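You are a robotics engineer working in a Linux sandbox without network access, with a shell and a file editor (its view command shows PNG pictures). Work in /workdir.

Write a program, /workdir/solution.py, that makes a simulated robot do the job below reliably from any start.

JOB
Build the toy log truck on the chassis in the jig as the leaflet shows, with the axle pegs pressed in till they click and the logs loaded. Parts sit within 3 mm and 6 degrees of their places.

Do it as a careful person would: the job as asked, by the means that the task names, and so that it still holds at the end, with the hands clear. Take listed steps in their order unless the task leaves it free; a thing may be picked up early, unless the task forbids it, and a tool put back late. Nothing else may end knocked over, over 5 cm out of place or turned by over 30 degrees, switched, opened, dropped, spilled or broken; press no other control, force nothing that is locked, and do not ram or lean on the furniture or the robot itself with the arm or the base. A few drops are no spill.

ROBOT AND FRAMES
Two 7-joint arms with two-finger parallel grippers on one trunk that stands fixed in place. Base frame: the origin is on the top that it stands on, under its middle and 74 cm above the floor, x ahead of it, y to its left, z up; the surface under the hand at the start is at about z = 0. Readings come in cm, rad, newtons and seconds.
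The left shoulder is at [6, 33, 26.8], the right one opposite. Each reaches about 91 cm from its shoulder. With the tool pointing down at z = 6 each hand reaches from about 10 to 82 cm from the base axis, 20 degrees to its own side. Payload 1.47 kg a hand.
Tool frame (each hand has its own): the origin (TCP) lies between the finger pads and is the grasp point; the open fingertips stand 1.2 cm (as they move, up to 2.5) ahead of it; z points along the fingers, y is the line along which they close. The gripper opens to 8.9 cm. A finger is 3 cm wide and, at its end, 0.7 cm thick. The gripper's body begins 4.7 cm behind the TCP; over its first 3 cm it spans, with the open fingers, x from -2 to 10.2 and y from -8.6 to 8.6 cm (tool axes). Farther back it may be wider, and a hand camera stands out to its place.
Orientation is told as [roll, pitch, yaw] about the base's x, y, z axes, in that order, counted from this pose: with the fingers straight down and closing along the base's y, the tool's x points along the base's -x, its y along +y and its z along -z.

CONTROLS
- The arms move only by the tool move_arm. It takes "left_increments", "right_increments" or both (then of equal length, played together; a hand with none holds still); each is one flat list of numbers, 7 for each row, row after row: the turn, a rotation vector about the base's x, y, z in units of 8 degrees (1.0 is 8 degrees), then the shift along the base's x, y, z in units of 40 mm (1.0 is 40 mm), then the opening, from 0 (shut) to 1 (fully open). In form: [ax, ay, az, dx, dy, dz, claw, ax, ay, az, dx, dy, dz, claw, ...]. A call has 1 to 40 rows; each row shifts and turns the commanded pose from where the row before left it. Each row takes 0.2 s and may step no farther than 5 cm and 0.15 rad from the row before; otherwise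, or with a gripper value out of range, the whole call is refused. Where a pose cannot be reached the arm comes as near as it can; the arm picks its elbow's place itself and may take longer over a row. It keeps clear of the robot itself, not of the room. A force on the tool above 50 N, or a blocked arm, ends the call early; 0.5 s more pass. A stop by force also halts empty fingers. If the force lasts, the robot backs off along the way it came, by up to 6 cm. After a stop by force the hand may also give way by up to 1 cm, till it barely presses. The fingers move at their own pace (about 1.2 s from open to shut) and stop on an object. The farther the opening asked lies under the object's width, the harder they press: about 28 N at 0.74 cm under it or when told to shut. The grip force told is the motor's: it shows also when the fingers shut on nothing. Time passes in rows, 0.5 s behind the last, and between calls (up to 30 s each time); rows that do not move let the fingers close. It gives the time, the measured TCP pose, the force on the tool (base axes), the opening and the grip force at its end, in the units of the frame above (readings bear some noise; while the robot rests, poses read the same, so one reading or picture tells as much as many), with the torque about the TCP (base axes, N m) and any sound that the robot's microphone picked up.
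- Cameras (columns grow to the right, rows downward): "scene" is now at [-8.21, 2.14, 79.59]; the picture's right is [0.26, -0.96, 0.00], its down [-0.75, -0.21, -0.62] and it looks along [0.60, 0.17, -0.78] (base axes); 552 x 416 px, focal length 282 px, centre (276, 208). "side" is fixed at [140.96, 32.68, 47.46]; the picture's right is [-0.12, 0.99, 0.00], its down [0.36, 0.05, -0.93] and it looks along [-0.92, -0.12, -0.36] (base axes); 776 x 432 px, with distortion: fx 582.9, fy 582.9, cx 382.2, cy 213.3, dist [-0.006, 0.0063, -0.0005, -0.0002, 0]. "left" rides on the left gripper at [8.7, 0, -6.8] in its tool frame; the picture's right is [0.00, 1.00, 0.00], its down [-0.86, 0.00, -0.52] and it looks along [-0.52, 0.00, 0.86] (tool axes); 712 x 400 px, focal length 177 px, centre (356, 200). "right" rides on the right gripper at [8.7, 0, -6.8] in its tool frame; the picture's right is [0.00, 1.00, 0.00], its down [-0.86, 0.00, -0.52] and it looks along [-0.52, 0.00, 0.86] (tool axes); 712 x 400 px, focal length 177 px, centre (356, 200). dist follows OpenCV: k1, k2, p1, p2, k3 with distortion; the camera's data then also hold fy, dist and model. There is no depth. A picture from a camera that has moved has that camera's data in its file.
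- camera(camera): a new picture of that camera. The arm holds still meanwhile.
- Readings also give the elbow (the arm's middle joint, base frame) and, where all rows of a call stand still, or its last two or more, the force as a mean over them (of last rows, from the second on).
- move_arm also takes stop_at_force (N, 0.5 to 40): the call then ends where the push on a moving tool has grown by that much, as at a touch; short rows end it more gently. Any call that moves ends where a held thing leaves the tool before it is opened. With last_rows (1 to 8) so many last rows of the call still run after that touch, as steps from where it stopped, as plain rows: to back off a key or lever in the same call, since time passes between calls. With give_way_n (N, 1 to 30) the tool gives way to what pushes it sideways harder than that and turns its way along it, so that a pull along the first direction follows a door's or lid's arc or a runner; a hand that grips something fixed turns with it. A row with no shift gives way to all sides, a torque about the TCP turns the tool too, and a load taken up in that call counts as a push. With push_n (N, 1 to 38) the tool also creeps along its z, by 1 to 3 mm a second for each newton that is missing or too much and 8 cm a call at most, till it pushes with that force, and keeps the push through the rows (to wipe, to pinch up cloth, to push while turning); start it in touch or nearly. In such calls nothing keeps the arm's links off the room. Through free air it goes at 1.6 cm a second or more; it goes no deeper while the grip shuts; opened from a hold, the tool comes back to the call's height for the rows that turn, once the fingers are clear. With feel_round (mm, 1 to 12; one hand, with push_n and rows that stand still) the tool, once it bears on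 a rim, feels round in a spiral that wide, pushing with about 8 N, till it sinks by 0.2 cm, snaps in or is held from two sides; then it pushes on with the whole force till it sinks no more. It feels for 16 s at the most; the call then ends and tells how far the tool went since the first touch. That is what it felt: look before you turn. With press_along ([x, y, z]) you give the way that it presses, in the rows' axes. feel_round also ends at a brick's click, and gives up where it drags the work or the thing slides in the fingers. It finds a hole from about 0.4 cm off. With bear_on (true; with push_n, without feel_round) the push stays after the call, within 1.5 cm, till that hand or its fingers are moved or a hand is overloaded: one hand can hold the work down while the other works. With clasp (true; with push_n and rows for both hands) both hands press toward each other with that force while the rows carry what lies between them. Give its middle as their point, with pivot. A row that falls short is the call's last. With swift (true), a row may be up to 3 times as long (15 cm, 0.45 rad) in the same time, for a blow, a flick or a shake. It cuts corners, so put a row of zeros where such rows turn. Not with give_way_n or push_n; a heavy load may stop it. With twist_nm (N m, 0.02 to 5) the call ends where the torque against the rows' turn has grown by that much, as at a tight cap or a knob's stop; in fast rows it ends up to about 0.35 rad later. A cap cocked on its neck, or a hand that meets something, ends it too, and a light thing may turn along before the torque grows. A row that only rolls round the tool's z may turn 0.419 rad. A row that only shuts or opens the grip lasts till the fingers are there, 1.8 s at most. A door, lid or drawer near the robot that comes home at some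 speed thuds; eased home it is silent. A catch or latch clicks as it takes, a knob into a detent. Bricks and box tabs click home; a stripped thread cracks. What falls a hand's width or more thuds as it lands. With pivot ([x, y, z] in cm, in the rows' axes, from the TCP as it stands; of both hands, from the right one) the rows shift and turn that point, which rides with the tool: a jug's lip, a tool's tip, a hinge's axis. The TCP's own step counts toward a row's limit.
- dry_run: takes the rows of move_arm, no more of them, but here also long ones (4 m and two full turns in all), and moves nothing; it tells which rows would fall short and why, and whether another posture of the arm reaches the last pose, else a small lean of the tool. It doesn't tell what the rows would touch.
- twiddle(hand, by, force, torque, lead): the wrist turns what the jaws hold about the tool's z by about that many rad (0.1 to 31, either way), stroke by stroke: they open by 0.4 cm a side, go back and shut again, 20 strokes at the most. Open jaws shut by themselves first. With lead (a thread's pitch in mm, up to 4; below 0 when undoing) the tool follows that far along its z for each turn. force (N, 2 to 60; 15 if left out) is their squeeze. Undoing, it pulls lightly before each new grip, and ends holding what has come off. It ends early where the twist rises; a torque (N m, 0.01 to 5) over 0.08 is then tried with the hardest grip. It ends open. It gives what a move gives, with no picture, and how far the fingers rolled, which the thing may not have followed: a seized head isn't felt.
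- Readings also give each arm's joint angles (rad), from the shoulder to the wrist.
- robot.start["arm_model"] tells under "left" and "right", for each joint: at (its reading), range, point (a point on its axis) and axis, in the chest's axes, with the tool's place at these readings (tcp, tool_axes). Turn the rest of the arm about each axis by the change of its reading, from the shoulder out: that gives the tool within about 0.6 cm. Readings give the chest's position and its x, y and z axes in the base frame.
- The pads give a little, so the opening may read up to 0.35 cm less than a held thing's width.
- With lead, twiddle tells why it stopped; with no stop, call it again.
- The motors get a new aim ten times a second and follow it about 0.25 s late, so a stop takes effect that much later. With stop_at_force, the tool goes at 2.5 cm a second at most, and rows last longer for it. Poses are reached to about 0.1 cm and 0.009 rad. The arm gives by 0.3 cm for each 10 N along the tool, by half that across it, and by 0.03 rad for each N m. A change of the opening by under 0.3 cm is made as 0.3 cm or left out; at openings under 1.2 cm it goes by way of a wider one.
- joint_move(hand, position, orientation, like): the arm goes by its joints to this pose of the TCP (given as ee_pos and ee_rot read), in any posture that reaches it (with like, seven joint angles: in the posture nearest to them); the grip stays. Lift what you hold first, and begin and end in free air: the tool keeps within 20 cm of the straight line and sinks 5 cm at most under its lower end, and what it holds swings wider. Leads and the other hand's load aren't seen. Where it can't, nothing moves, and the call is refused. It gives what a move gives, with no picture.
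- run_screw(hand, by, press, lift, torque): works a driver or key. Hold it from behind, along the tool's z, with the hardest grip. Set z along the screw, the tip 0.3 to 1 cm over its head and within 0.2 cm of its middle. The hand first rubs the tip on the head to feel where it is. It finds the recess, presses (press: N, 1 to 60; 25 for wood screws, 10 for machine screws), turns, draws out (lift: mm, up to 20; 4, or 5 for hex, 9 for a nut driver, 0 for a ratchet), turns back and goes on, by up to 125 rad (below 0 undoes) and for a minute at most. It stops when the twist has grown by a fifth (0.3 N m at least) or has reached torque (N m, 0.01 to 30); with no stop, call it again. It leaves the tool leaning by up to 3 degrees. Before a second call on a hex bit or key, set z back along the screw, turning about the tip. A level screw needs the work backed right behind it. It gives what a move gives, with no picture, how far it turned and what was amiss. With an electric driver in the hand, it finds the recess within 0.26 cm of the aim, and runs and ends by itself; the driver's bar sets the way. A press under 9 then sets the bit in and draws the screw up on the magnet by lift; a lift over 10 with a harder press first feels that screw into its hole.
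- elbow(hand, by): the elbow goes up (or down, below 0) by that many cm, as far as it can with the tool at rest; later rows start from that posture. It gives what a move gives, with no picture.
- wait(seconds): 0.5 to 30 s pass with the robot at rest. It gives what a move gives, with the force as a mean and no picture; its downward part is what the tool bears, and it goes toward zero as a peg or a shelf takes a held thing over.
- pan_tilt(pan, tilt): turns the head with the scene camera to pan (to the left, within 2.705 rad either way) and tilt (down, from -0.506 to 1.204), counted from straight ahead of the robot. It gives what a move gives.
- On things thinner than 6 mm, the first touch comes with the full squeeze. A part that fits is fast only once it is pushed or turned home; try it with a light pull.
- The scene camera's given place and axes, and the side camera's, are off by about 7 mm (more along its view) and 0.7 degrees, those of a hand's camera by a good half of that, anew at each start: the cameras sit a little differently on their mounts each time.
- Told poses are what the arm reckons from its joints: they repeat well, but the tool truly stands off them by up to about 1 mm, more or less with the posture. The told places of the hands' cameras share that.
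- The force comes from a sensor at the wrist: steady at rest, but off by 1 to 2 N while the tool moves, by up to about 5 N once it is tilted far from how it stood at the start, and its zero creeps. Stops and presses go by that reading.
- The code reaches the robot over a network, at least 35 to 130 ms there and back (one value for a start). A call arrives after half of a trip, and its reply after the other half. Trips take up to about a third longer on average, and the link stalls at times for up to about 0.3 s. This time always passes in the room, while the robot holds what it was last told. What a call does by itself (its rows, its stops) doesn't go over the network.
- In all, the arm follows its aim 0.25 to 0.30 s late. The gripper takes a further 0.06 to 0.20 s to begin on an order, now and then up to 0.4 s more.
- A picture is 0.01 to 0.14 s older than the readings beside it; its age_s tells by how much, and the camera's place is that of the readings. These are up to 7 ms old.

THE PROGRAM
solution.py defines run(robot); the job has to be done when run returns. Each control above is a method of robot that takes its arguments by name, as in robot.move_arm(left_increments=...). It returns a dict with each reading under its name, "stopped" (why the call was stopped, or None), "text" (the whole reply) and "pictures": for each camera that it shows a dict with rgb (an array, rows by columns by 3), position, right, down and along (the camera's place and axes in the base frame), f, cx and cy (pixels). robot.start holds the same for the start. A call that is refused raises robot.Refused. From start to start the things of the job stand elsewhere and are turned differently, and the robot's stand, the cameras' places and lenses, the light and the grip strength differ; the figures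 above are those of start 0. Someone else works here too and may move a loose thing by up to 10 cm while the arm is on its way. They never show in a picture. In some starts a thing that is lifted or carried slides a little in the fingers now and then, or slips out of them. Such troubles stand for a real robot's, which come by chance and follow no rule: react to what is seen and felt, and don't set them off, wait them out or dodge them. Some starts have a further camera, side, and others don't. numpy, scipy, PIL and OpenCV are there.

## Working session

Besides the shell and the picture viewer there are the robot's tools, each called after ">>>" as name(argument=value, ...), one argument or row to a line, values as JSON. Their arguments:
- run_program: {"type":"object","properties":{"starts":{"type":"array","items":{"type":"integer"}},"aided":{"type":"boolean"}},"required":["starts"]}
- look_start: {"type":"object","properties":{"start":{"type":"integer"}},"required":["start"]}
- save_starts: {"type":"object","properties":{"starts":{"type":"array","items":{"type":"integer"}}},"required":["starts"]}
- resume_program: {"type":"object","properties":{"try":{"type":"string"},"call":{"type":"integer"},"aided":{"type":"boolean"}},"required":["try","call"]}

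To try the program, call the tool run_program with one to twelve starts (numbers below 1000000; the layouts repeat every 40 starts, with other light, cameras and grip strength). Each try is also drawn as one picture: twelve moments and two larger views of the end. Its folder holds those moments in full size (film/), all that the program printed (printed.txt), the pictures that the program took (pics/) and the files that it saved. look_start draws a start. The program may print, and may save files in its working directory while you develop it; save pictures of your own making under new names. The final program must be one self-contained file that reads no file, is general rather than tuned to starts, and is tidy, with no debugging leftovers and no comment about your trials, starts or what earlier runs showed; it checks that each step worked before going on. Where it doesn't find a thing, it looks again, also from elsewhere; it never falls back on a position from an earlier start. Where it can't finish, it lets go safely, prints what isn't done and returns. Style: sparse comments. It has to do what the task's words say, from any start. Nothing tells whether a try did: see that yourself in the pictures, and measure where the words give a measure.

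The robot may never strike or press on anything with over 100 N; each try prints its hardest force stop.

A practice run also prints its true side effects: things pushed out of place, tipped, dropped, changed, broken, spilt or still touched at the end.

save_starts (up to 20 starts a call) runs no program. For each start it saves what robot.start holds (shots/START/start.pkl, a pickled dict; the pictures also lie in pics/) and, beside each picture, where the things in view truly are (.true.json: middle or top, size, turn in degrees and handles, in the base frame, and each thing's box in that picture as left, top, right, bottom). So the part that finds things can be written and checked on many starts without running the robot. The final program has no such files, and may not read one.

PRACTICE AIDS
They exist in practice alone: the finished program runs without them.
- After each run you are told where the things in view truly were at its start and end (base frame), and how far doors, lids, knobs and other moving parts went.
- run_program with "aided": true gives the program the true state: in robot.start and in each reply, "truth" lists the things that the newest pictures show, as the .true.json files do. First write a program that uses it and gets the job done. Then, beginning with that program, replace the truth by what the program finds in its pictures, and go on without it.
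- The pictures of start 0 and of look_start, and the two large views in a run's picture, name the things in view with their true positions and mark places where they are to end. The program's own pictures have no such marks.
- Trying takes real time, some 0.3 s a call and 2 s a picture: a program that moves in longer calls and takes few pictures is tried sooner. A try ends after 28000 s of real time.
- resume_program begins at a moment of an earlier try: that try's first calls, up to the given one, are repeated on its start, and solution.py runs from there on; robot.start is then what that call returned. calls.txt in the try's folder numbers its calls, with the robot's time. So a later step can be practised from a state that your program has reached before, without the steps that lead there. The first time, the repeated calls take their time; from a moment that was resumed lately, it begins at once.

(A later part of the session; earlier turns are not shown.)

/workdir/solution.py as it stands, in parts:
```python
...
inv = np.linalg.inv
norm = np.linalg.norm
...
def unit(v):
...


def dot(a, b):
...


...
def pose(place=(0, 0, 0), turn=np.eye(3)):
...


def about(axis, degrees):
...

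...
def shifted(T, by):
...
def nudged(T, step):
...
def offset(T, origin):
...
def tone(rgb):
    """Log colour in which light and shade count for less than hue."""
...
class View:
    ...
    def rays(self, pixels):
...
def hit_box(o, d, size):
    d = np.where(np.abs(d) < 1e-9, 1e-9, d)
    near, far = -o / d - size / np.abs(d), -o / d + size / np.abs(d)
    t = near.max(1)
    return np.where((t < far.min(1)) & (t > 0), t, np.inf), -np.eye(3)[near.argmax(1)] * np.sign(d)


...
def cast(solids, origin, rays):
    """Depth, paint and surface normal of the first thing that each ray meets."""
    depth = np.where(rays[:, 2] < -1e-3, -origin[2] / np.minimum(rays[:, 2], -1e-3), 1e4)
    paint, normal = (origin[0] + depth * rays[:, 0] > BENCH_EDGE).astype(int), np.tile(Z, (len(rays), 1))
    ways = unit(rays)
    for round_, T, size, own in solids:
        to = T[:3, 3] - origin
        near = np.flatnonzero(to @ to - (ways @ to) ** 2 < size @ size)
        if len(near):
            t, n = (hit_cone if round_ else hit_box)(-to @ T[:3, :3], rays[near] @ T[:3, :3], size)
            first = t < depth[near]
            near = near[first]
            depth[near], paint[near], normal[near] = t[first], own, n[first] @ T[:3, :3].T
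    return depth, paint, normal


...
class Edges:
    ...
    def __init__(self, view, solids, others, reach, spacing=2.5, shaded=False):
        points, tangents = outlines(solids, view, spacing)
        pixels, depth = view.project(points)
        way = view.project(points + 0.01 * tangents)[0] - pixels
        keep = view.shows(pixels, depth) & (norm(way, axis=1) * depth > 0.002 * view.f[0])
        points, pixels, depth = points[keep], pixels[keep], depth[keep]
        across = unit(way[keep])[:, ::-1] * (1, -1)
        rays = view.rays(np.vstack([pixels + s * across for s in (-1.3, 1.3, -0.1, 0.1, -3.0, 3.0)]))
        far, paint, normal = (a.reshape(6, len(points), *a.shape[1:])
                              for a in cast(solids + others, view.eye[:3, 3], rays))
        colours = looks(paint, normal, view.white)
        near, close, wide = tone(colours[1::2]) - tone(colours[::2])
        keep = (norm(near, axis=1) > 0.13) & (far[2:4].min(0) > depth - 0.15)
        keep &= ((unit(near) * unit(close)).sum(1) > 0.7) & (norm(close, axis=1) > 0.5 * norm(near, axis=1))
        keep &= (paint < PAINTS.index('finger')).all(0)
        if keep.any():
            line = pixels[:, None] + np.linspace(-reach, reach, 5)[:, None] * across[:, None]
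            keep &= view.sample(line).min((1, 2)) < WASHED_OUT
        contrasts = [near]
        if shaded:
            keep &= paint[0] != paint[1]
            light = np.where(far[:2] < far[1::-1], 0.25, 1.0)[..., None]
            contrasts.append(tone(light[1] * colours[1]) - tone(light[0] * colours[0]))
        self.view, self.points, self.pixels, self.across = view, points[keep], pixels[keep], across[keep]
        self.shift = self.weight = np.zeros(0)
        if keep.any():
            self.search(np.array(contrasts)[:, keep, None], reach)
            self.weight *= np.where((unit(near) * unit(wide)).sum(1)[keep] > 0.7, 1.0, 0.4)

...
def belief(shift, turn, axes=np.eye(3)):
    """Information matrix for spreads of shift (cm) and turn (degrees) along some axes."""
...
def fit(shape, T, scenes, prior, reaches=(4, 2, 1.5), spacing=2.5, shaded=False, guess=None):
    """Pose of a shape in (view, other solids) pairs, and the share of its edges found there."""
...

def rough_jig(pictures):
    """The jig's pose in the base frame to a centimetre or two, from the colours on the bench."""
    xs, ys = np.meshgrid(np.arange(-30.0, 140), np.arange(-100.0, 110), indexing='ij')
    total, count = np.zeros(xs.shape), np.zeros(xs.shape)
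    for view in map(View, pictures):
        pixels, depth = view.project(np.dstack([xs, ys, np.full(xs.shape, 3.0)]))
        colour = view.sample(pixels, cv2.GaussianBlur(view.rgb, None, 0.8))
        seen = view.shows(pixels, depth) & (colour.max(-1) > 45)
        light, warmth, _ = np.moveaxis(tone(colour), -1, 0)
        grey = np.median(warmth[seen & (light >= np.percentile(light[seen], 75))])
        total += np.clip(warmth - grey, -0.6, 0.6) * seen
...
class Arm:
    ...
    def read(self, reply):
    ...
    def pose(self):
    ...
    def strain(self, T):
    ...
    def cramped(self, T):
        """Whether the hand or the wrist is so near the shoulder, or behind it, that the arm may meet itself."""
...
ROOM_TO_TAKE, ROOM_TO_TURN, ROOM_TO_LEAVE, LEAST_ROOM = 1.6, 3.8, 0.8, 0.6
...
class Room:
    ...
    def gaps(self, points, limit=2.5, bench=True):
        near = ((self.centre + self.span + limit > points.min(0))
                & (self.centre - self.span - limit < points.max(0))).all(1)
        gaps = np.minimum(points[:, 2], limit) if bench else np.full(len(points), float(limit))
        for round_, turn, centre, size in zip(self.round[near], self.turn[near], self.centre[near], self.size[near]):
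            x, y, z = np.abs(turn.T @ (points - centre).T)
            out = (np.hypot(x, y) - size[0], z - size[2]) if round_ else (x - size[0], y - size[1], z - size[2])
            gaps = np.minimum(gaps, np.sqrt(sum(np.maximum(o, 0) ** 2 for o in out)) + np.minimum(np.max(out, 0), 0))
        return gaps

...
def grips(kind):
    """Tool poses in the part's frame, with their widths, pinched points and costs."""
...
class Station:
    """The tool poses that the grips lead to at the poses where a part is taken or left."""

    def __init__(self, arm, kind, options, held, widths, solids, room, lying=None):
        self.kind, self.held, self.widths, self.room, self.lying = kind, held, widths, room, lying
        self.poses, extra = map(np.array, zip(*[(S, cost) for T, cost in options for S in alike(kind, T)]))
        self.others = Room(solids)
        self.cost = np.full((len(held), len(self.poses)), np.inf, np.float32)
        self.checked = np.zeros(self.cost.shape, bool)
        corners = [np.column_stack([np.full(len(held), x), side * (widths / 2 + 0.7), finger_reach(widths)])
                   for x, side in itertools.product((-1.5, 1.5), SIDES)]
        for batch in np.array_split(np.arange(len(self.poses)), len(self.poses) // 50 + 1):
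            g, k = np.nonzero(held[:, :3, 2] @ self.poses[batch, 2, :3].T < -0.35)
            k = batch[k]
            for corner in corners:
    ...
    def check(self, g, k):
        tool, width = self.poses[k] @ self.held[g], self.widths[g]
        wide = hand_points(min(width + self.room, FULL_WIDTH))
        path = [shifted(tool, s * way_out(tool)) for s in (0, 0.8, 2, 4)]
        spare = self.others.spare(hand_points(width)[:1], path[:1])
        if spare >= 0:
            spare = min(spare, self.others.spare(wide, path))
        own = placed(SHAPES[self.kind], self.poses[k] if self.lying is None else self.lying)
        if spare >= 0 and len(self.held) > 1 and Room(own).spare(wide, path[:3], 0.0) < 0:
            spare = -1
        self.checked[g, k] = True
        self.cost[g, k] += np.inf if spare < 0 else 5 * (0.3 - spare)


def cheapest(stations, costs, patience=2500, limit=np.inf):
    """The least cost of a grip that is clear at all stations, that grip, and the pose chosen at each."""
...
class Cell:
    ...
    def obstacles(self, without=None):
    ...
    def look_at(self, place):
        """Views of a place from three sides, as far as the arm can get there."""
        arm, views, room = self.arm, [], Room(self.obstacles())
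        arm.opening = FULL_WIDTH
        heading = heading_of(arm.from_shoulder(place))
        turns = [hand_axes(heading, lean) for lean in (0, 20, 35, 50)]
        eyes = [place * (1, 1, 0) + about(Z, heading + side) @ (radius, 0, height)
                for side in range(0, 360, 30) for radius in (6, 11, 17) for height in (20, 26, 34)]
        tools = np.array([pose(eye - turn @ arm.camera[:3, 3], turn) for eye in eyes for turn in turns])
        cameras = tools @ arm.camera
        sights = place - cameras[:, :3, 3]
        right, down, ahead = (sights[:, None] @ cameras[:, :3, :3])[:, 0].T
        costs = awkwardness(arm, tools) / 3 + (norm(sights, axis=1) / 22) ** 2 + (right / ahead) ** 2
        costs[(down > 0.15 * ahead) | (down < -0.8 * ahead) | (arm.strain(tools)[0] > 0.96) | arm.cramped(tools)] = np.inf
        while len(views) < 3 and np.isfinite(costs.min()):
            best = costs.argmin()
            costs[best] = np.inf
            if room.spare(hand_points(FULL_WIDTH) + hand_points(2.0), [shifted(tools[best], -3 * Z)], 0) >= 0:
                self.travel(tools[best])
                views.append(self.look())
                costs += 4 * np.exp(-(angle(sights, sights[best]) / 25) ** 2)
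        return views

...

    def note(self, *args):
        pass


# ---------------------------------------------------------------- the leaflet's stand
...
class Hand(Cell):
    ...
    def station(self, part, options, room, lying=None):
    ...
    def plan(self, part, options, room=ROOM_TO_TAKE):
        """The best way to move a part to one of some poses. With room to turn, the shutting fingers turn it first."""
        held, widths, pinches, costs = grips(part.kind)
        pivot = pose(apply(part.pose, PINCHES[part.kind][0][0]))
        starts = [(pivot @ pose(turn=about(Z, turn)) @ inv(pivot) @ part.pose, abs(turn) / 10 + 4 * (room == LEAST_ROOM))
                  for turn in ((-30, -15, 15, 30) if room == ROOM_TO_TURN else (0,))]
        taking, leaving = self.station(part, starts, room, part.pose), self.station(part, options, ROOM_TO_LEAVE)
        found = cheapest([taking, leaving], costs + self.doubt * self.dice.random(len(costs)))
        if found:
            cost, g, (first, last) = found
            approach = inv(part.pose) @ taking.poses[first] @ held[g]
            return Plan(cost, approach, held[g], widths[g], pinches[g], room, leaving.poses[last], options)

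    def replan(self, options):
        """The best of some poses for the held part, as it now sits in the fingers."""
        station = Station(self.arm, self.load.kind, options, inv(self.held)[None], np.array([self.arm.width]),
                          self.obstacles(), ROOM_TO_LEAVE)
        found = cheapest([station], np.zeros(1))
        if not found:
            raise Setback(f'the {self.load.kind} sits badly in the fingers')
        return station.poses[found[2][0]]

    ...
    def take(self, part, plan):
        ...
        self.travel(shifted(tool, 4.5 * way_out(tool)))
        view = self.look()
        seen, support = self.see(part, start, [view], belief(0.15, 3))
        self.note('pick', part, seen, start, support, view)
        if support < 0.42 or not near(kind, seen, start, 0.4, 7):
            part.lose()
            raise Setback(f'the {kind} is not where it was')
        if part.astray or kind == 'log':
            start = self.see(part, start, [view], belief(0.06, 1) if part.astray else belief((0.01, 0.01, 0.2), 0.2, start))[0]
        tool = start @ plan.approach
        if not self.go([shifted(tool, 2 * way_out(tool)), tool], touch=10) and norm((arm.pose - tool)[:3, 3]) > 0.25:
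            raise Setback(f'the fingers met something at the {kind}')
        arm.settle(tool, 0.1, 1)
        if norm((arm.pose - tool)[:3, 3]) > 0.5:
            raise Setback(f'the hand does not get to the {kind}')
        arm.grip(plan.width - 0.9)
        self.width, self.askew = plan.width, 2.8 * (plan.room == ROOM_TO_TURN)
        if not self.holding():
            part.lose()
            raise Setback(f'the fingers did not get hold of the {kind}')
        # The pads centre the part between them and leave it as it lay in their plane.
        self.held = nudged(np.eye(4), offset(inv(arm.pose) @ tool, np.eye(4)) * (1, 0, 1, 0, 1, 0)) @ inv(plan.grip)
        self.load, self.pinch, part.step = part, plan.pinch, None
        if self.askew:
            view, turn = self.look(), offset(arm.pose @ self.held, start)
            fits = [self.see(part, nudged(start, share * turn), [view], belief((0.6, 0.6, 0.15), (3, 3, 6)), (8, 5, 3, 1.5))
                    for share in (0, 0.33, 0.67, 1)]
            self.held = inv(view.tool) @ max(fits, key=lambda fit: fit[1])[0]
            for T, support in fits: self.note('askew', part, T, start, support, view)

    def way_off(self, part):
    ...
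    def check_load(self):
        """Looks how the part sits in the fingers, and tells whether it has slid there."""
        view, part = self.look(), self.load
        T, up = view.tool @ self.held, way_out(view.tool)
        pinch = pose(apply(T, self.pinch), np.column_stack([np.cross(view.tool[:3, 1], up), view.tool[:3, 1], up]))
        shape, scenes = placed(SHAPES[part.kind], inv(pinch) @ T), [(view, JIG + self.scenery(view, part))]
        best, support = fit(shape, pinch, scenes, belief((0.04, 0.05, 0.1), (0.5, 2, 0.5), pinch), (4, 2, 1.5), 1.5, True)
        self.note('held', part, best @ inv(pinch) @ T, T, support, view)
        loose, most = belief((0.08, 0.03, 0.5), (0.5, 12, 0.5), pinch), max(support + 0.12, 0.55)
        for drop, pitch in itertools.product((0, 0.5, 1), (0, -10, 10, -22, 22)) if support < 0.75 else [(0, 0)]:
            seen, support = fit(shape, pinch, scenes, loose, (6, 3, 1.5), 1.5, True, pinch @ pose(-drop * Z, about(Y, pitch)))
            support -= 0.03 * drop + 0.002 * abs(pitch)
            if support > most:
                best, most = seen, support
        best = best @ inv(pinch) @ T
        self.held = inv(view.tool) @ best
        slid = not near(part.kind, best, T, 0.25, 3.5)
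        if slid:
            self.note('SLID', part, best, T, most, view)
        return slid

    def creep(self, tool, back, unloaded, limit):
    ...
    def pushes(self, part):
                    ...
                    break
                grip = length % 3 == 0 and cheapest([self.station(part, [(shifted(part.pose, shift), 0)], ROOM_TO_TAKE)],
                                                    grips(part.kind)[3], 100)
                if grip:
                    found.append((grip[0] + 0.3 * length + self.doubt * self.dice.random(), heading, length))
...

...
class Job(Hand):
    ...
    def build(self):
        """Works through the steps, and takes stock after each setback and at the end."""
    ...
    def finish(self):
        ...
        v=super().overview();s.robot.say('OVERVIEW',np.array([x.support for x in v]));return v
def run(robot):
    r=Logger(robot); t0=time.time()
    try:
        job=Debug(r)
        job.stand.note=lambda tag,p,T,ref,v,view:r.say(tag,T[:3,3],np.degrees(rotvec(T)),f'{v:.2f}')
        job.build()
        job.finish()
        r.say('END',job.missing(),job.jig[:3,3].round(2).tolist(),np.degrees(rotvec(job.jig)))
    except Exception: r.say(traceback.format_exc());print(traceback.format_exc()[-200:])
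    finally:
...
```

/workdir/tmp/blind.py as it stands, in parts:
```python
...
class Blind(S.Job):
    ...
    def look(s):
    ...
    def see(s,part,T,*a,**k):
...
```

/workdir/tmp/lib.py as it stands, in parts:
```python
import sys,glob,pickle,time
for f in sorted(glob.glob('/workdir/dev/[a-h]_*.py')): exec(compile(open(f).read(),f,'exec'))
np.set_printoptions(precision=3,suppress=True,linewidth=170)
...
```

```bash
cd /workdir && cp -r dev tmp/dev024 && mkdir -p fin && cat > tmp/mkfinal.py <<'EOF'
import glob, re
s = ''.join(open(f).read() for f in sorted(glob.glob('/workdir/dev/[a-h]_*.py')))
def sub(a, b, n=1):
    global s
    assert s.count(a) == n, (a, s.count(a))
    s = s.replace(a, b)

# notes
sub('''        slid = not near(part.kind, best, T, 0.25, 3.5)
        if slid:
            self.note('SLID', part, best, T, most, view)
        return slid
''', '''        return not near(part.kind, best, T, 0.25, 3.5)
''')
sub("            for T, support in fits: self.note('askew', part, T, start, support, view)\n", '')
sub('''
    def note(self, *args):
        pass
''', '', 2)
s = re.sub(r'(?m)^ *self\.note\(.*\n', '', s)
assert 'note(' not in s

# spacing
s = re.sub(r'\n{4,}', '\n\n\n', s)
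sub('\n\ndef rough_jig', '\n\n# ---------------------------------------------------------------- finding things\n\ndef rough_jig')
s = re.sub(r'\n+(# -{20})', r'\n\n\n\1', s)

# long lines
sub('''        costs[(down > 0.15 * ahead) | (down < -0.8 * ahead) | (arm.strain(tools)[0] > 0.96) | arm.cramped(tools)] = np.inf
''', '''        costs[(down > 0.15 * ahead) | (down < -0.8 * ahead)] = np.inf
        costs[(arm.strain(tools)[0] > 0.96) | arm.cramped(tools)] = np.inf
''')
sub('''        starts = [(pivot @ pose(turn=about(Z, turn)) @ inv(pivot) @ part.pose, abs(turn) / 10 + 4 * (room == LEAST_ROOM))
                  for turn in ((-30, -15, 15, 30) if room == ROOM_TO_TURN else (0,))]
''', '''        turns, extra = (-30, -15, 15, 30) if room == ROOM_TO_TURN else (0,), 4 * (room == LEAST_ROOM)
        starts = [(pivot @ pose(turn=about(Z, turn)) @ inv(pivot) @ part.pose, abs(turn) / 10 + extra)
                  for turn in turns]
''')
sub('''            start = self.see(part, start, [view], belief(0.06, 1) if part.astray else belief((0.01, 0.01, 0.2), 0.2, start))[0]
''', '''            prior = belief(0.06, 1) if part.astray else belief((0.01, 0.01, 0.2), 0.2, start)
            start = self.see(part, start, [view], prior)[0]
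''')
sub('''            view, turn = self.look(), offset(arm.pose @ self.held, start)
            fits = [self.see(part, nudged(start, share * turn), [view], belief((0.6, 0.6, 0.15), (3, 3, 6)), (8, 5, 3, 1.5))
                    for share in (0, 0.33, 0.67, 1)]
            self.held = inv(view.tool) @ max(fits, key=lambda fit: fit[1])[0]
''', '''            view, turn = self.look(), offset(arm.pose @ self.held, start)
            prior = belief((0.6, 0.6, 0.15), (3, 3, 6))
            fits = [self.see(part, nudged(start, share * turn), [view], prior, (8, 5, 3, 1.5))
                    for share in (0, 0.33, 0.67, 1)]
            self.held = inv(view.tool) @ max(fits, key=lambda found: found[1])[0]
''')
sub('''        best, support = fit(shape, pinch, scenes, belief((0.04, 0.05, 0.1), (0.5, 2, 0.5), pinch), (4, 2, 1.5), 1.5, True)
        loose, most = belief((0.08, 0.03, 0.5), (0.5, 12, 0.5), pinch), max(support + 0.12, 0.55)
''', '''        firm, loose = belief((0.04, 0.05, 0.1), (0.5, 2, 0.5), pinch), belief((0.08, 0.03, 0.5), (0.5, 12, 0.5), pinch)
        best, support = fit(shape, pinch, scenes, firm, (4, 2, 1.5), 1.5, True)
        most = max(support + 0.12, 0.55)
''')
sub('''            seen, support = fit(shape, pinch, scenes, loose, (6, 3, 1.5), 1.5, True, pinch @ pose(-drop * Z, about(Y, pitch)))
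''', '''            guess = pinch @ pose(-drop * Z, about(Y, pitch))
            seen, support = fit(shape, pinch, scenes, loose, (6, 3, 1.5), 1.5, True, guess)
''')
sub('''                grip = length % 3 == 0 and cheapest([self.station(part, [(shifted(part.pose, shift), 0)], ROOM_TO_TAKE)],
                                                    grips(part.kind)[3], 100)
''', '''                end = [(shifted(part.pose, shift), 0)]
                grip = length % 3 == 0 and cheapest([self.station(part, end, ROOM_TO_TAKE)], grips(part.kind)[3], 100)
''')

# a part that is in the fingers already needs no check against them
sub('''    """The tool poses that the grips lead to at the poses where a part is taken or left."""

    def __init__(self, arm, kind, options, held, widths, solids, room, lying=None):
        self.kind, self.held, self.widths, self.room, self.lying = kind, held, widths, room, lying
''', '''    """The tool poses that the grips lead to at the poses where a part is taken or left."""

    def __init__(self, arm, kind, options, held, widths, solids, room, lying=None, in_hand=False):
        self.kind, self.held, self.widths, self.room = kind, held, widths, room
        self.lying, self.in_hand = lying, in_hand
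''')
sub('spare >= 0 and len(self.held) > 1 and', 'spare >= 0 and not self.in_hand and')
sub('''                          self.obstacles(), ROOM_TO_LEAVE)
''', '''                          self.obstacles(), ROOM_TO_LEAVE, in_hand=True)
''')

# local names that hide functions
sub('''    near, far = -o / d - size / np.abs(d), -o / d + size / np.abs(d)
    t = near.max(1)
    return np.where((t < far.min(1)) & (t > 0), t, np.inf), -np.eye(3)[near.argmax(1)] * np.sign(d)
''', '''    enter, leave = -o / d - size / np.abs(d), -o / d + size / np.abs(d)
    t = enter.max(1)
    return np.where((t < leave.min(1)) & (t > 0), t, np.inf), -np.eye(3)[enter.argmax(1)] * np.sign(d)
''')
sub('''        near = np.flatnonzero(to @ to - (ways @ to) ** 2 < size @ size)
        if len(near):
            t, n = (hit_cone if round_ else hit_box)(-to @ T[:3, :3], rays[near] @ T[:3, :3], size)
            first = t < depth[near]
            near = near[first]
            depth[near], paint[near], normal[near] = t[first], own, n[first] @ T[:3, :3].T
''', '''        hits = np.flatnonzero(to @ to - (ways @ to) ** 2 < size @ size)
        if len(hits):
            t, n = (hit_cone if round_ else hit_box)(-to @ T[:3, :3], rays[hits] @ T[:3, :3], size)
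            first = t < depth[hits]
            hits = hits[first]
            depth[hits], paint[hits], normal[hits] = t[first], own, n[first] @ T[:3, :3].T
''')
sub('''        near, close, wide = tone(colours[1::2]) - tone(colours[::2])
        keep = (norm(near, axis=1) > 0.13) & (far[2:4].min(0) > depth - 0.15)
        keep &= ((unit(near) * unit(close)).sum(1) > 0.7) & (norm(close, axis=1) > 0.5 * norm(near, axis=1))
''', '''        contrast, close, wide = tone(colours[1::2]) - tone(colours[::2])
        keep = (norm(contrast, axis=1) > 0.13) & (far[2:4].min(0) > depth - 0.15)
        keep &= (dot(unit(contrast), unit(close)) > 0.7) & (norm(close, axis=1) > 0.5 * norm(contrast, axis=1))
''')
sub('contrasts = [near]', 'contrasts = [contrast]')
sub('np.where((unit(near) * unit(wide)).sum(1)[keep] > 0.7', 'np.where(dot(unit(contrast), unit(wide))[keep] > 0.7')
sub('''        near = ((self.centre + self.span + limit > points.min(0))
                & (self.centre - self.span - limit < points.max(0))).all(1)
''', '''        by = ((self.centre + self.span + limit > points.min(0))
              & (self.centre - self.span - limit < points.max(0))).all(1)
''')
sub('zip(self.round[near], self.turn[near], self.centre[near], self.size[near])',
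    'zip(self.round[by], self.turn[by], self.centre[by], self.size[by])')

s = '''"""Builds the toy log truck: wheels, axle pegs, cab, stakes and logs, in the leaflet's order.

The jig and the parts are found by fitting models of them to the camera's pictures. The left hand does the
building and checks each step by sight, feel or sound. After a setback it takes stock of the bench and goes on.
"""
''' + s + '''

def run(robot):
    job = Job(robot)
    try:
        job.build()
    finally:
        job.finish()
'''
open('/workdir/fin/solution.py', 'w').write(s)
EOF
python3 tmp/mkfinal.py && python3 - <<'EOF'
import ast,re
src=open('/workdir/fin/solution.py').read()
t=ast.parse(src)
print(len(src.split('\n')),'lines')
for i,l in enumerate(src.split('\n'),1):
    if len(l)>120 or l!=l.rstrip(): print(i,len(l),l)
# unused locals / globals / attributes
names=[n.id for n in ast.walk(t) if isinstance(n,ast.Name) and isinstance(n.ctx,ast.Load)]
attrs=[n.attr for n in ast.walk(t) if isinstance(n,ast.Attribute) and isinstance(n.ctx,ast.Load)]
for n in t.body:
    if isinstance(n,(ast.FunctionDef,ast.ClassDef)) and n.name not in names: print('unused def',n.name)
    if isinstance(n,ast.Assign):
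        for m in ast.walk(n):
            if isinstance(m,ast.Name) and isinstance(m.ctx,ast.Store) and m.id not in names: print('unused global',m.id)
    if isinstance(n,ast.ClassDef):
        for m in n.body:
            if isinstance(m,ast.FunctionDef) and m.name not in attrs and not m.name.startswith('__'): print('unused method',n.name,m.name)
    if isinstance(n,(ast.Import,ast.ImportFrom)):
        for a in n.names:
            if (a.asname or a.name) not in names: print('unused import',a.name)
for n in ast.walk(t):
    if isinstance(n,ast.Attribute) and isinstance(n.ctx,ast.Store) and n.attr not in attrs: print('unused attr',n.attr,n.lineno)
    if isinstance(n,ast.FunctionDef):
        ld={m.id for m in ast.walk(n) if isinstance(m,ast.Name) and isinstance(m.ctx,ast.Load)}
        for m in ast.walk(n):
            if isinstance(m,ast.Name) and isinstance(m.ctx,ast.Store) and m.id not in ld and m.id!='_': print('unused local',n.name,m.id,m.lineno)
        for a in n.args.args:
            if a.arg not in ld and a.arg!='self': print('unused arg',n.name,a.arg)
print([l.strip() for l in src.split('\n') if '#' in l and '-----' not in l])
EOF
cat tmp/blind.py | head -70
```

```text
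1885 lines
unused def run
["# The jig's frame: origin on the bench under the chassis's middle, x toward the cab's end.", "# Round parts have their axis along z; a peg's and a stake's origin is at its shoulder.", '# Where a part may be pinched: point, closing direction, width, and how little that is liked.', '# The leaflet stands behind the board.', '# Places (TCP, heading, lean) from which the hand camera takes in the board.', '# A loose part may have been moved since it was seen.', '# The stand is a V of printed sheet and foot plate. Its frame: y along the fold, z out of it, the sheet toward -x.', "# Toppled, it rests like a tent on its two open edges. One finger then fits into the fold's end and one on top.", "# How dark the leaflet's nine drawings are, in rows from the fold.", "# The head's bracket juts out ahead, low over the bench.", '# How far before its release a part can first touch something, and the push (N) that seats it.', '# A peg is let go with its tip in the chassis, and then pressed home from behind.', '# The pads centre the part between them and leave it as it lay in their plane.', '# Costs of a plan: one that is taken at once, and one above which things are rather moved first.']
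"""picture-free run of the job logic: python3 tmp/blind.py LAYOUTS"""
import sys,io,contextlib,time;sys.path.insert(0,'/workdir/tmp')
from fake import *
class V: support=1
moving=[0]
class Blind(S.Job):
    def travel(s,*a):
        moving[0]=1;super().travel(*a);moving[0]=0
    def lowered(s,path,*a): return path if os.environ.get('HIGH') else super().lowered(path,*a)
    def find_board(s): return None
    def survey(s,p):
        s.jig=s.arm.frame=s.robot.J;s.surveyed=True;s.arm.swing(pose((2,4,33),hand_axes(-90,25)));s.out=[];return s.overview()
    def look(s):
        v=V();v.tool=s.arm.pose;return v
    def true(s,part): return inv(s.jig)@s.robot.parts[s.parts.index(part)][1]
    def see(s,part,T,*a,**k):
        L=s.true(part)
        if part.kind!='cab': L=pose(L[:3,3],turn_onto(T[:3,2],L[:3,2]*np.sign(L[:3,2]@T[:3,2]))@T[:3,:3])
        return L,1
    def check_load(s): return False
    def is_there(s,p,v): return near(p.kind,s.true(p),p.pose,.3,6)
    def find(s,part,views):
        part.pose=s.true(part);n=len(s.look_at(part.middle));s.out+=[f'views{n}']*(n<3);return True
    def take(s,part,plan):
        start,grip,width=part.pose,plan.approach,plan.width;T=start@grip;st,bd,tw=s.arm.strain(T)
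        if part.kind=='cab': s.out.append(f'cab@{len(STEPS)-len(s.missing())}(c{plan.cost:.0f}{"A"*(plan.room>2)} l{angle(T[:3,2],-Z):.0f} s{st:.2f})')
        s.out+=[f'{part.kind}{plan.cost:.0f}']*int(part.kind!='cab' and plan.cost>9)
        if os.environ.get('V'): print(part.kind,start[:3,3].round(1),f'c{plan.cost:.1f} head {np.degrees(np.arctan2(T[1,0],T[0,0])):.0f} lean {np.degrees(np.arcsin(T[2,0])):.0f} st {st:.2f} bd {bd:.2f} tw {tw:.1f} ->',plan.end[:3,3].round(1),plan.end[:3,0].round(1),np.round(s.arm.strain(plan.end@plan.grip),2),file=sys.stderr)
        super().take(part,plan)
    def shove(s,part):
        n=s.parts.index(part);old=part.middle;super().shove(part)
        if part.pose is None: s.robot.parts[n][1]=shifted(s.robot.parts[n][1],s.jig[:3,:3]@(part.lost_at-old));s.out.append(f'shove{(part.lost_at-old).round(1)}')
    def note(s,tag,*a):
        if tag.startswith('SETBACK'): s.out.append(tag)
for i in map(int,sys.argv[1:]):
    hits={};low={};last=[np.eye(4)]
    def hook(f):
        T=inv(f.J)@f.T['left']
        if T[2,3]>22 or not job.surveyed: return
        st,bd,tw=job.arm.strain(T)
        if st>.99 or abs(tw)>2.9 or st<.215 or bd<-.05: hits.setdefault(f'strain{job.missing()[0]}',f'{st:.2f},{bd:.2f},{tw:.1f},{T[:3,3].round()}')
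        if f.w['left']<.1: return
        if f.held:
            P=inv(f.J)@f.held[0][1];pts=apply(P,part_points(f.held[0][0]));low.setdefault(f.held[0][0],[]).append(pts[:,2].min()-BOARD if moving[0] else np.nan)
            if moving[0] and Room(JIG+[x for p in f.parts if p is not f.held[0] for x in placed(SHAPES[p[0]],inv(f.J)@p[1])]).gaps(pts).min()<.3 and pts[:,2].min()>3.5 and norm(P[:2,3]-last[0][:2,3])>.3: hits.setdefault(f'load{job.missing()[0]}',f'{P[:3,3].round(1)}')
            last[0]=P
        others=[p for p in f.parts if not(f.held and p is f.held[0]) and norm(p[1][:3,3]-f.T['left'][:3,3])>(8 if p[0]=='cab' and job.missing()[:1]==[8] else 5)]
        room=Room(JIG+[x for k,P in others for x in placed(SHAPES[k],inv(f.J)@P)])
        if room.spare([(p,-.05) for p,_ in hand_points(round(f.w['left'],1))],[T],0)<0: hits.setdefault(f'hit{(job.missing()+[16])[0]}',f'{T[:3,3].round(1)},{f.w["left"]:.1f}')
    f=Fake(i,hook);job=Blind(f);t=time.time()
    with contextlib.redirect_stdout(io.StringIO()): job.build();job.finish()
    print(i,job.missing(),f'{f.t:.0f}s',*[f'{k[0]}{np.nanmean(v):.1f}/{np.nanmax(v):.0f}' for k,v in low.items()],*job.out,*[k+':'+v for k,v in hits.items()],flush=True)
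```

```bash
cd /workdir && cp fin/solution.py solution.py && export OMP_NUM_THREADS=1 OPENBLAS_NUM_THREADS=1 && timeout 400 python3 tmp/blind.py 0 10 14 25
diff <(cat dev/[a-h]_*.py) solution.py | head -150
```

```text
0 [] 509s w3.6/6 p4.2/7 c4.4/7 s3.6/7 l5.6/10 cab@5(c5 l16 s0.96) cab@8(c3 l15 s0.91) log10
10 [] 500s w3.5/7 c5.1/7 p4.1/7 s3.8/7 l5.6/10 cab@4(c8 l45 s0.95) cab@8(c1 l15 s0.86) log11
14 [] 526s w4.4/7 c4.5/7 p4.2/7 s3.6/6 l5.4/10 cab@3(c1 l0 s0.80) cab@8(c2 l15 s0.79) log11
25 [] 466s w3.8/7 p4.1/7 c4.8/7 s3.6/6 l5.4/10 cab@8(c3 l15 s0.93) log11
0a1,5
> """Builds the toy log truck: wheels, axle pegs, cab, stakes and logs, in the leaflet's order.
> 
> The jig and the parts are found by fitting models of them to the camera's pictures. The left hand does the
> building and checks each step by sight, feel or sound. After a setback it takes stock of the bench and goes on.
> """
265,267c270,272
<     near, far = -o / d - size / np.abs(d), -o / d + size / np.abs(d)
<     t = near.max(1)
<     return np.where((t < far.min(1)) & (t > 0), t, np.inf), -np.eye(3)[near.argmax(1)] * np.sign(d)
---
>     enter, leave = -o / d - size / np.abs(d), -o / d + size / np.abs(d)
>     t = enter.max(1)
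>     return np.where((t < leave.min(1)) & (t > 0), t, np.inf), -np.eye(3)[enter.argmax(1)] * np.sign(d)
296,301c301,306
<         near = np.flatnonzero(to @ to - (ways @ to) ** 2 < size @ size)
<         if len(near):
<             t, n = (hit_cone if round_ else hit_box)(-to @ T[:3, :3], rays[near] @ T[:3, :3], size)
<             first = t < depth[near]
<             near = near[first]
<             depth[near], paint[near], normal[near] = t[first], own, n[first] @ T[:3, :3].T
---
>         hits = np.flatnonzero(to @ to - (ways @ to) ** 2 < size @ size)
>         if len(hits):
>             t, n = (hit_cone if round_ else hit_box)(-to @ T[:3, :3], rays[hits] @ T[:3, :3], size)
>             first = t < depth[hits]
>             hits = hits[first]
>             depth[hits], paint[hits], normal[hits] = t[first], own, n[first] @ T[:3, :3].T
366,368c371,373
<         near, close, wide = tone(colours[1::2]) - tone(colours[::2])
<         keep = (norm(near, axis=1) > 0.13) & (far[2:4].min(0) > depth - 0.15)
<         keep &= ((unit(near) * unit(close)).sum(1) > 0.7) & (norm(close, axis=1) > 0.5 * norm(near, axis=1))
---
>         contrast, close, wide = tone(colours[1::2]) - tone(colours[::2])
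>         keep = (norm(contrast, axis=1) > 0.13) & (far[2:4].min(0) > depth - 0.15)
>         keep &= (dot(unit(contrast), unit(close)) > 0.7) & (norm(close, axis=1) > 0.5 * norm(contrast, axis=1))
373c378
<         contrasts = [near]
---
>         contrasts = [contrast]
382c387
<             self.weight *= np.where((unit(near) * unit(wide)).sum(1)[keep] > 0.7, 1.0, 0.4)
---
>             self.weight *= np.where(dot(unit(contrast), unit(wide))[keep] > 0.7, 1.0, 0.4)
441a447,448
> # ---------------------------------------------------------------- finding things
> 
475d481
< 
589d594
< 
800,801c805,806
<         near = ((self.centre + self.span + limit > points.min(0))
<                 & (self.centre - self.span - limit < points.max(0))).all(1)
---
>         by = ((self.centre + self.span + limit > points.min(0))
>               & (self.centre - self.span - limit < points.max(0))).all(1)
803c808
<         for round_, turn, centre, size in zip(self.round[near], self.turn[near], self.centre[near], self.size[near]):
---
>         for round_, turn, centre, size in zip(self.round[by], self.turn[by], self.centre[by], self.size[by]):
869,870c874,876
<     def __init__(self, arm, kind, options, held, widths, solids, room, lying=None):
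<         self.kind, self.held, self.widths, self.room, self.lying = kind, held, widths, room, lying
---
>     def __init__(self, arm, kind, options, held, widths, solids, room, lying=None, in_hand=False):
>         self.kind, self.held, self.widths, self.room = kind, held, widths, room
>         self.lying, self.in_hand = lying, in_hand
896c902
<         if spare >= 0 and len(self.held) > 1 and Room(own).spare(wide, path[:3], 0.0) < 0:
---
>         if spare >= 0 and not self.in_hand and Room(own).spare(wide, path[:3], 0.0) < 0:
1026d1031
<             self.note('misfit', None, None, None, np.median(np.abs(best.fun)), None)
1069c1074,1075
<         costs[(down > 0.15 * ahead) | (down < -0.8 * ahead) | (arm.strain(tools)[0] > 0.96) | arm.cramped(tools)] = np.inf
---
>         costs[(down > 0.15 * ahead) | (down < -0.8 * ahead)] = np.inf
>         costs[(arm.strain(tools)[0] > 0.96) | arm.cramped(tools)] = np.inf
1111d1116
<                 self.note('found', part, T, np.eye(4), support, close[0])
1140d1144
<         self.note('stock' if len(views) > 1 else 'done', part, seen, part.pose, support, views[0])
1214,1216d1217
<     def note(self, *args):
<         pass
< 
1270d1270
<         self.note('stand', None, self.jig @ T, np.eye(4), support, None)
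1361,1363d1360
<     def note(self, *args):
<         pass
< 
1435,1436c1432,1434
<         starts = [(pivot @ pose(turn=about(Z, turn)) @ inv(pivot) @ part.pose, abs(turn) / 10 + 4 * (room == LEAST_ROOM))
<                   for turn in ((-30, -15, 15, 30) if room == ROOM_TO_TURN else (0,))]
---
>         turns, extra = (-30, -15, 15, 30) if room == ROOM_TO_TURN else (0,), 4 * (room == LEAST_ROOM)
>         starts = [(pivot @ pose(turn=about(Z, turn)) @ inv(pivot) @ part.pose, abs(turn) / 10 + extra)
>                   for turn in turns]
1447c1445
<                           self.obstacles(), ROOM_TO_LEAVE)
---
>                           self.obstacles(), ROOM_TO_LEAVE, in_hand=True)
1490d1487
<         self.note('pick', part, seen, start, support, view)
1495c1492,1493
<             start = self.see(part, start, [view], belief(0.06, 1) if part.astray else belief((0.01, 0.01, 0.2), 0.2, start))[0]
---
>             prior = belief(0.06, 1) if part.astray else belief((0.01, 0.01, 0.2), 0.2, start)
>             start = self.see(part, start, [view], prior)[0]
1512c1510,1511
<             fits = [self.see(part, nudged(start, share * turn), [view], belief((0.6, 0.6, 0.15), (3, 3, 6)), (8, 5, 3, 1.5))
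---
>             prior = belief((0.6, 0.6, 0.15), (3, 3, 6))
>             fits = [self.see(part, nudged(start, share * turn), [view], prior, (8, 5, 3, 1.5))
1514,1515c1513
<             self.held = inv(view.tool) @ max(fits, key=lambda fit: fit[1])[0]
<             for T, support in fits: self.note('askew', part, T, start, support, view)
---
>             self.held = inv(view.tool) @ max(fits, key=lambda found: found[1])[0]
1530,1532c1528,1530
<         best, support = fit(shape, pinch, scenes, belief((0.04, 0.05, 0.1), (0.5, 2, 0.5), pinch), (4, 2, 1.5), 1.5, True)
<         self.note('held', part, best @ inv(pinch) @ T, T, support, view)
<         loose, most = belief((0.08, 0.03, 0.5), (0.5, 12, 0.5), pinch), max(support + 0.12, 0.55)
---
>         firm, loose = belief((0.04, 0.05, 0.1), (0.5, 2, 0.5), pinch), belief((0.08, 0.03, 0.5), (0.5, 12, 0.5), pinch)
>         best, support = fit(shape, pinch, scenes, firm, (4, 2, 1.5), 1.5, True)
>         most = max(support + 0.12, 0.55)
1534c1532,1533
<             seen, support = fit(shape, pinch, scenes, loose, (6, 3, 1.5), 1.5, True, pinch @ pose(-drop * Z, about(Y, pitch)))
---
>             guess = pinch @ pose(-drop * Z, about(Y, pitch))
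>             seen, support = fit(shape, pinch, scenes, loose, (6, 3, 1.5), 1.5, True, guess)
1540,1543c1539
<         slid = not near(part.kind, best, T, 0.25, 3.5)
<         if slid:
<             self.note('SLID', part, best, T, most, view)
<         return slid
---
>         return not near(part.kind, best, T, 0.25, 3.5)
1555d1550
<             self.note('creep', self.load, arm.pose, tool, push, None)
1585d1579
<             self.note('insert', part, arm.pose @ self.held, end, left, None)
1620d1613
<         self.note('pressed', part, arm.pose, tool, part.locked, None)
1654d1646
<         self.note('aside', part, part.pose, end, support, None)
1668,1669c1660,1661
```

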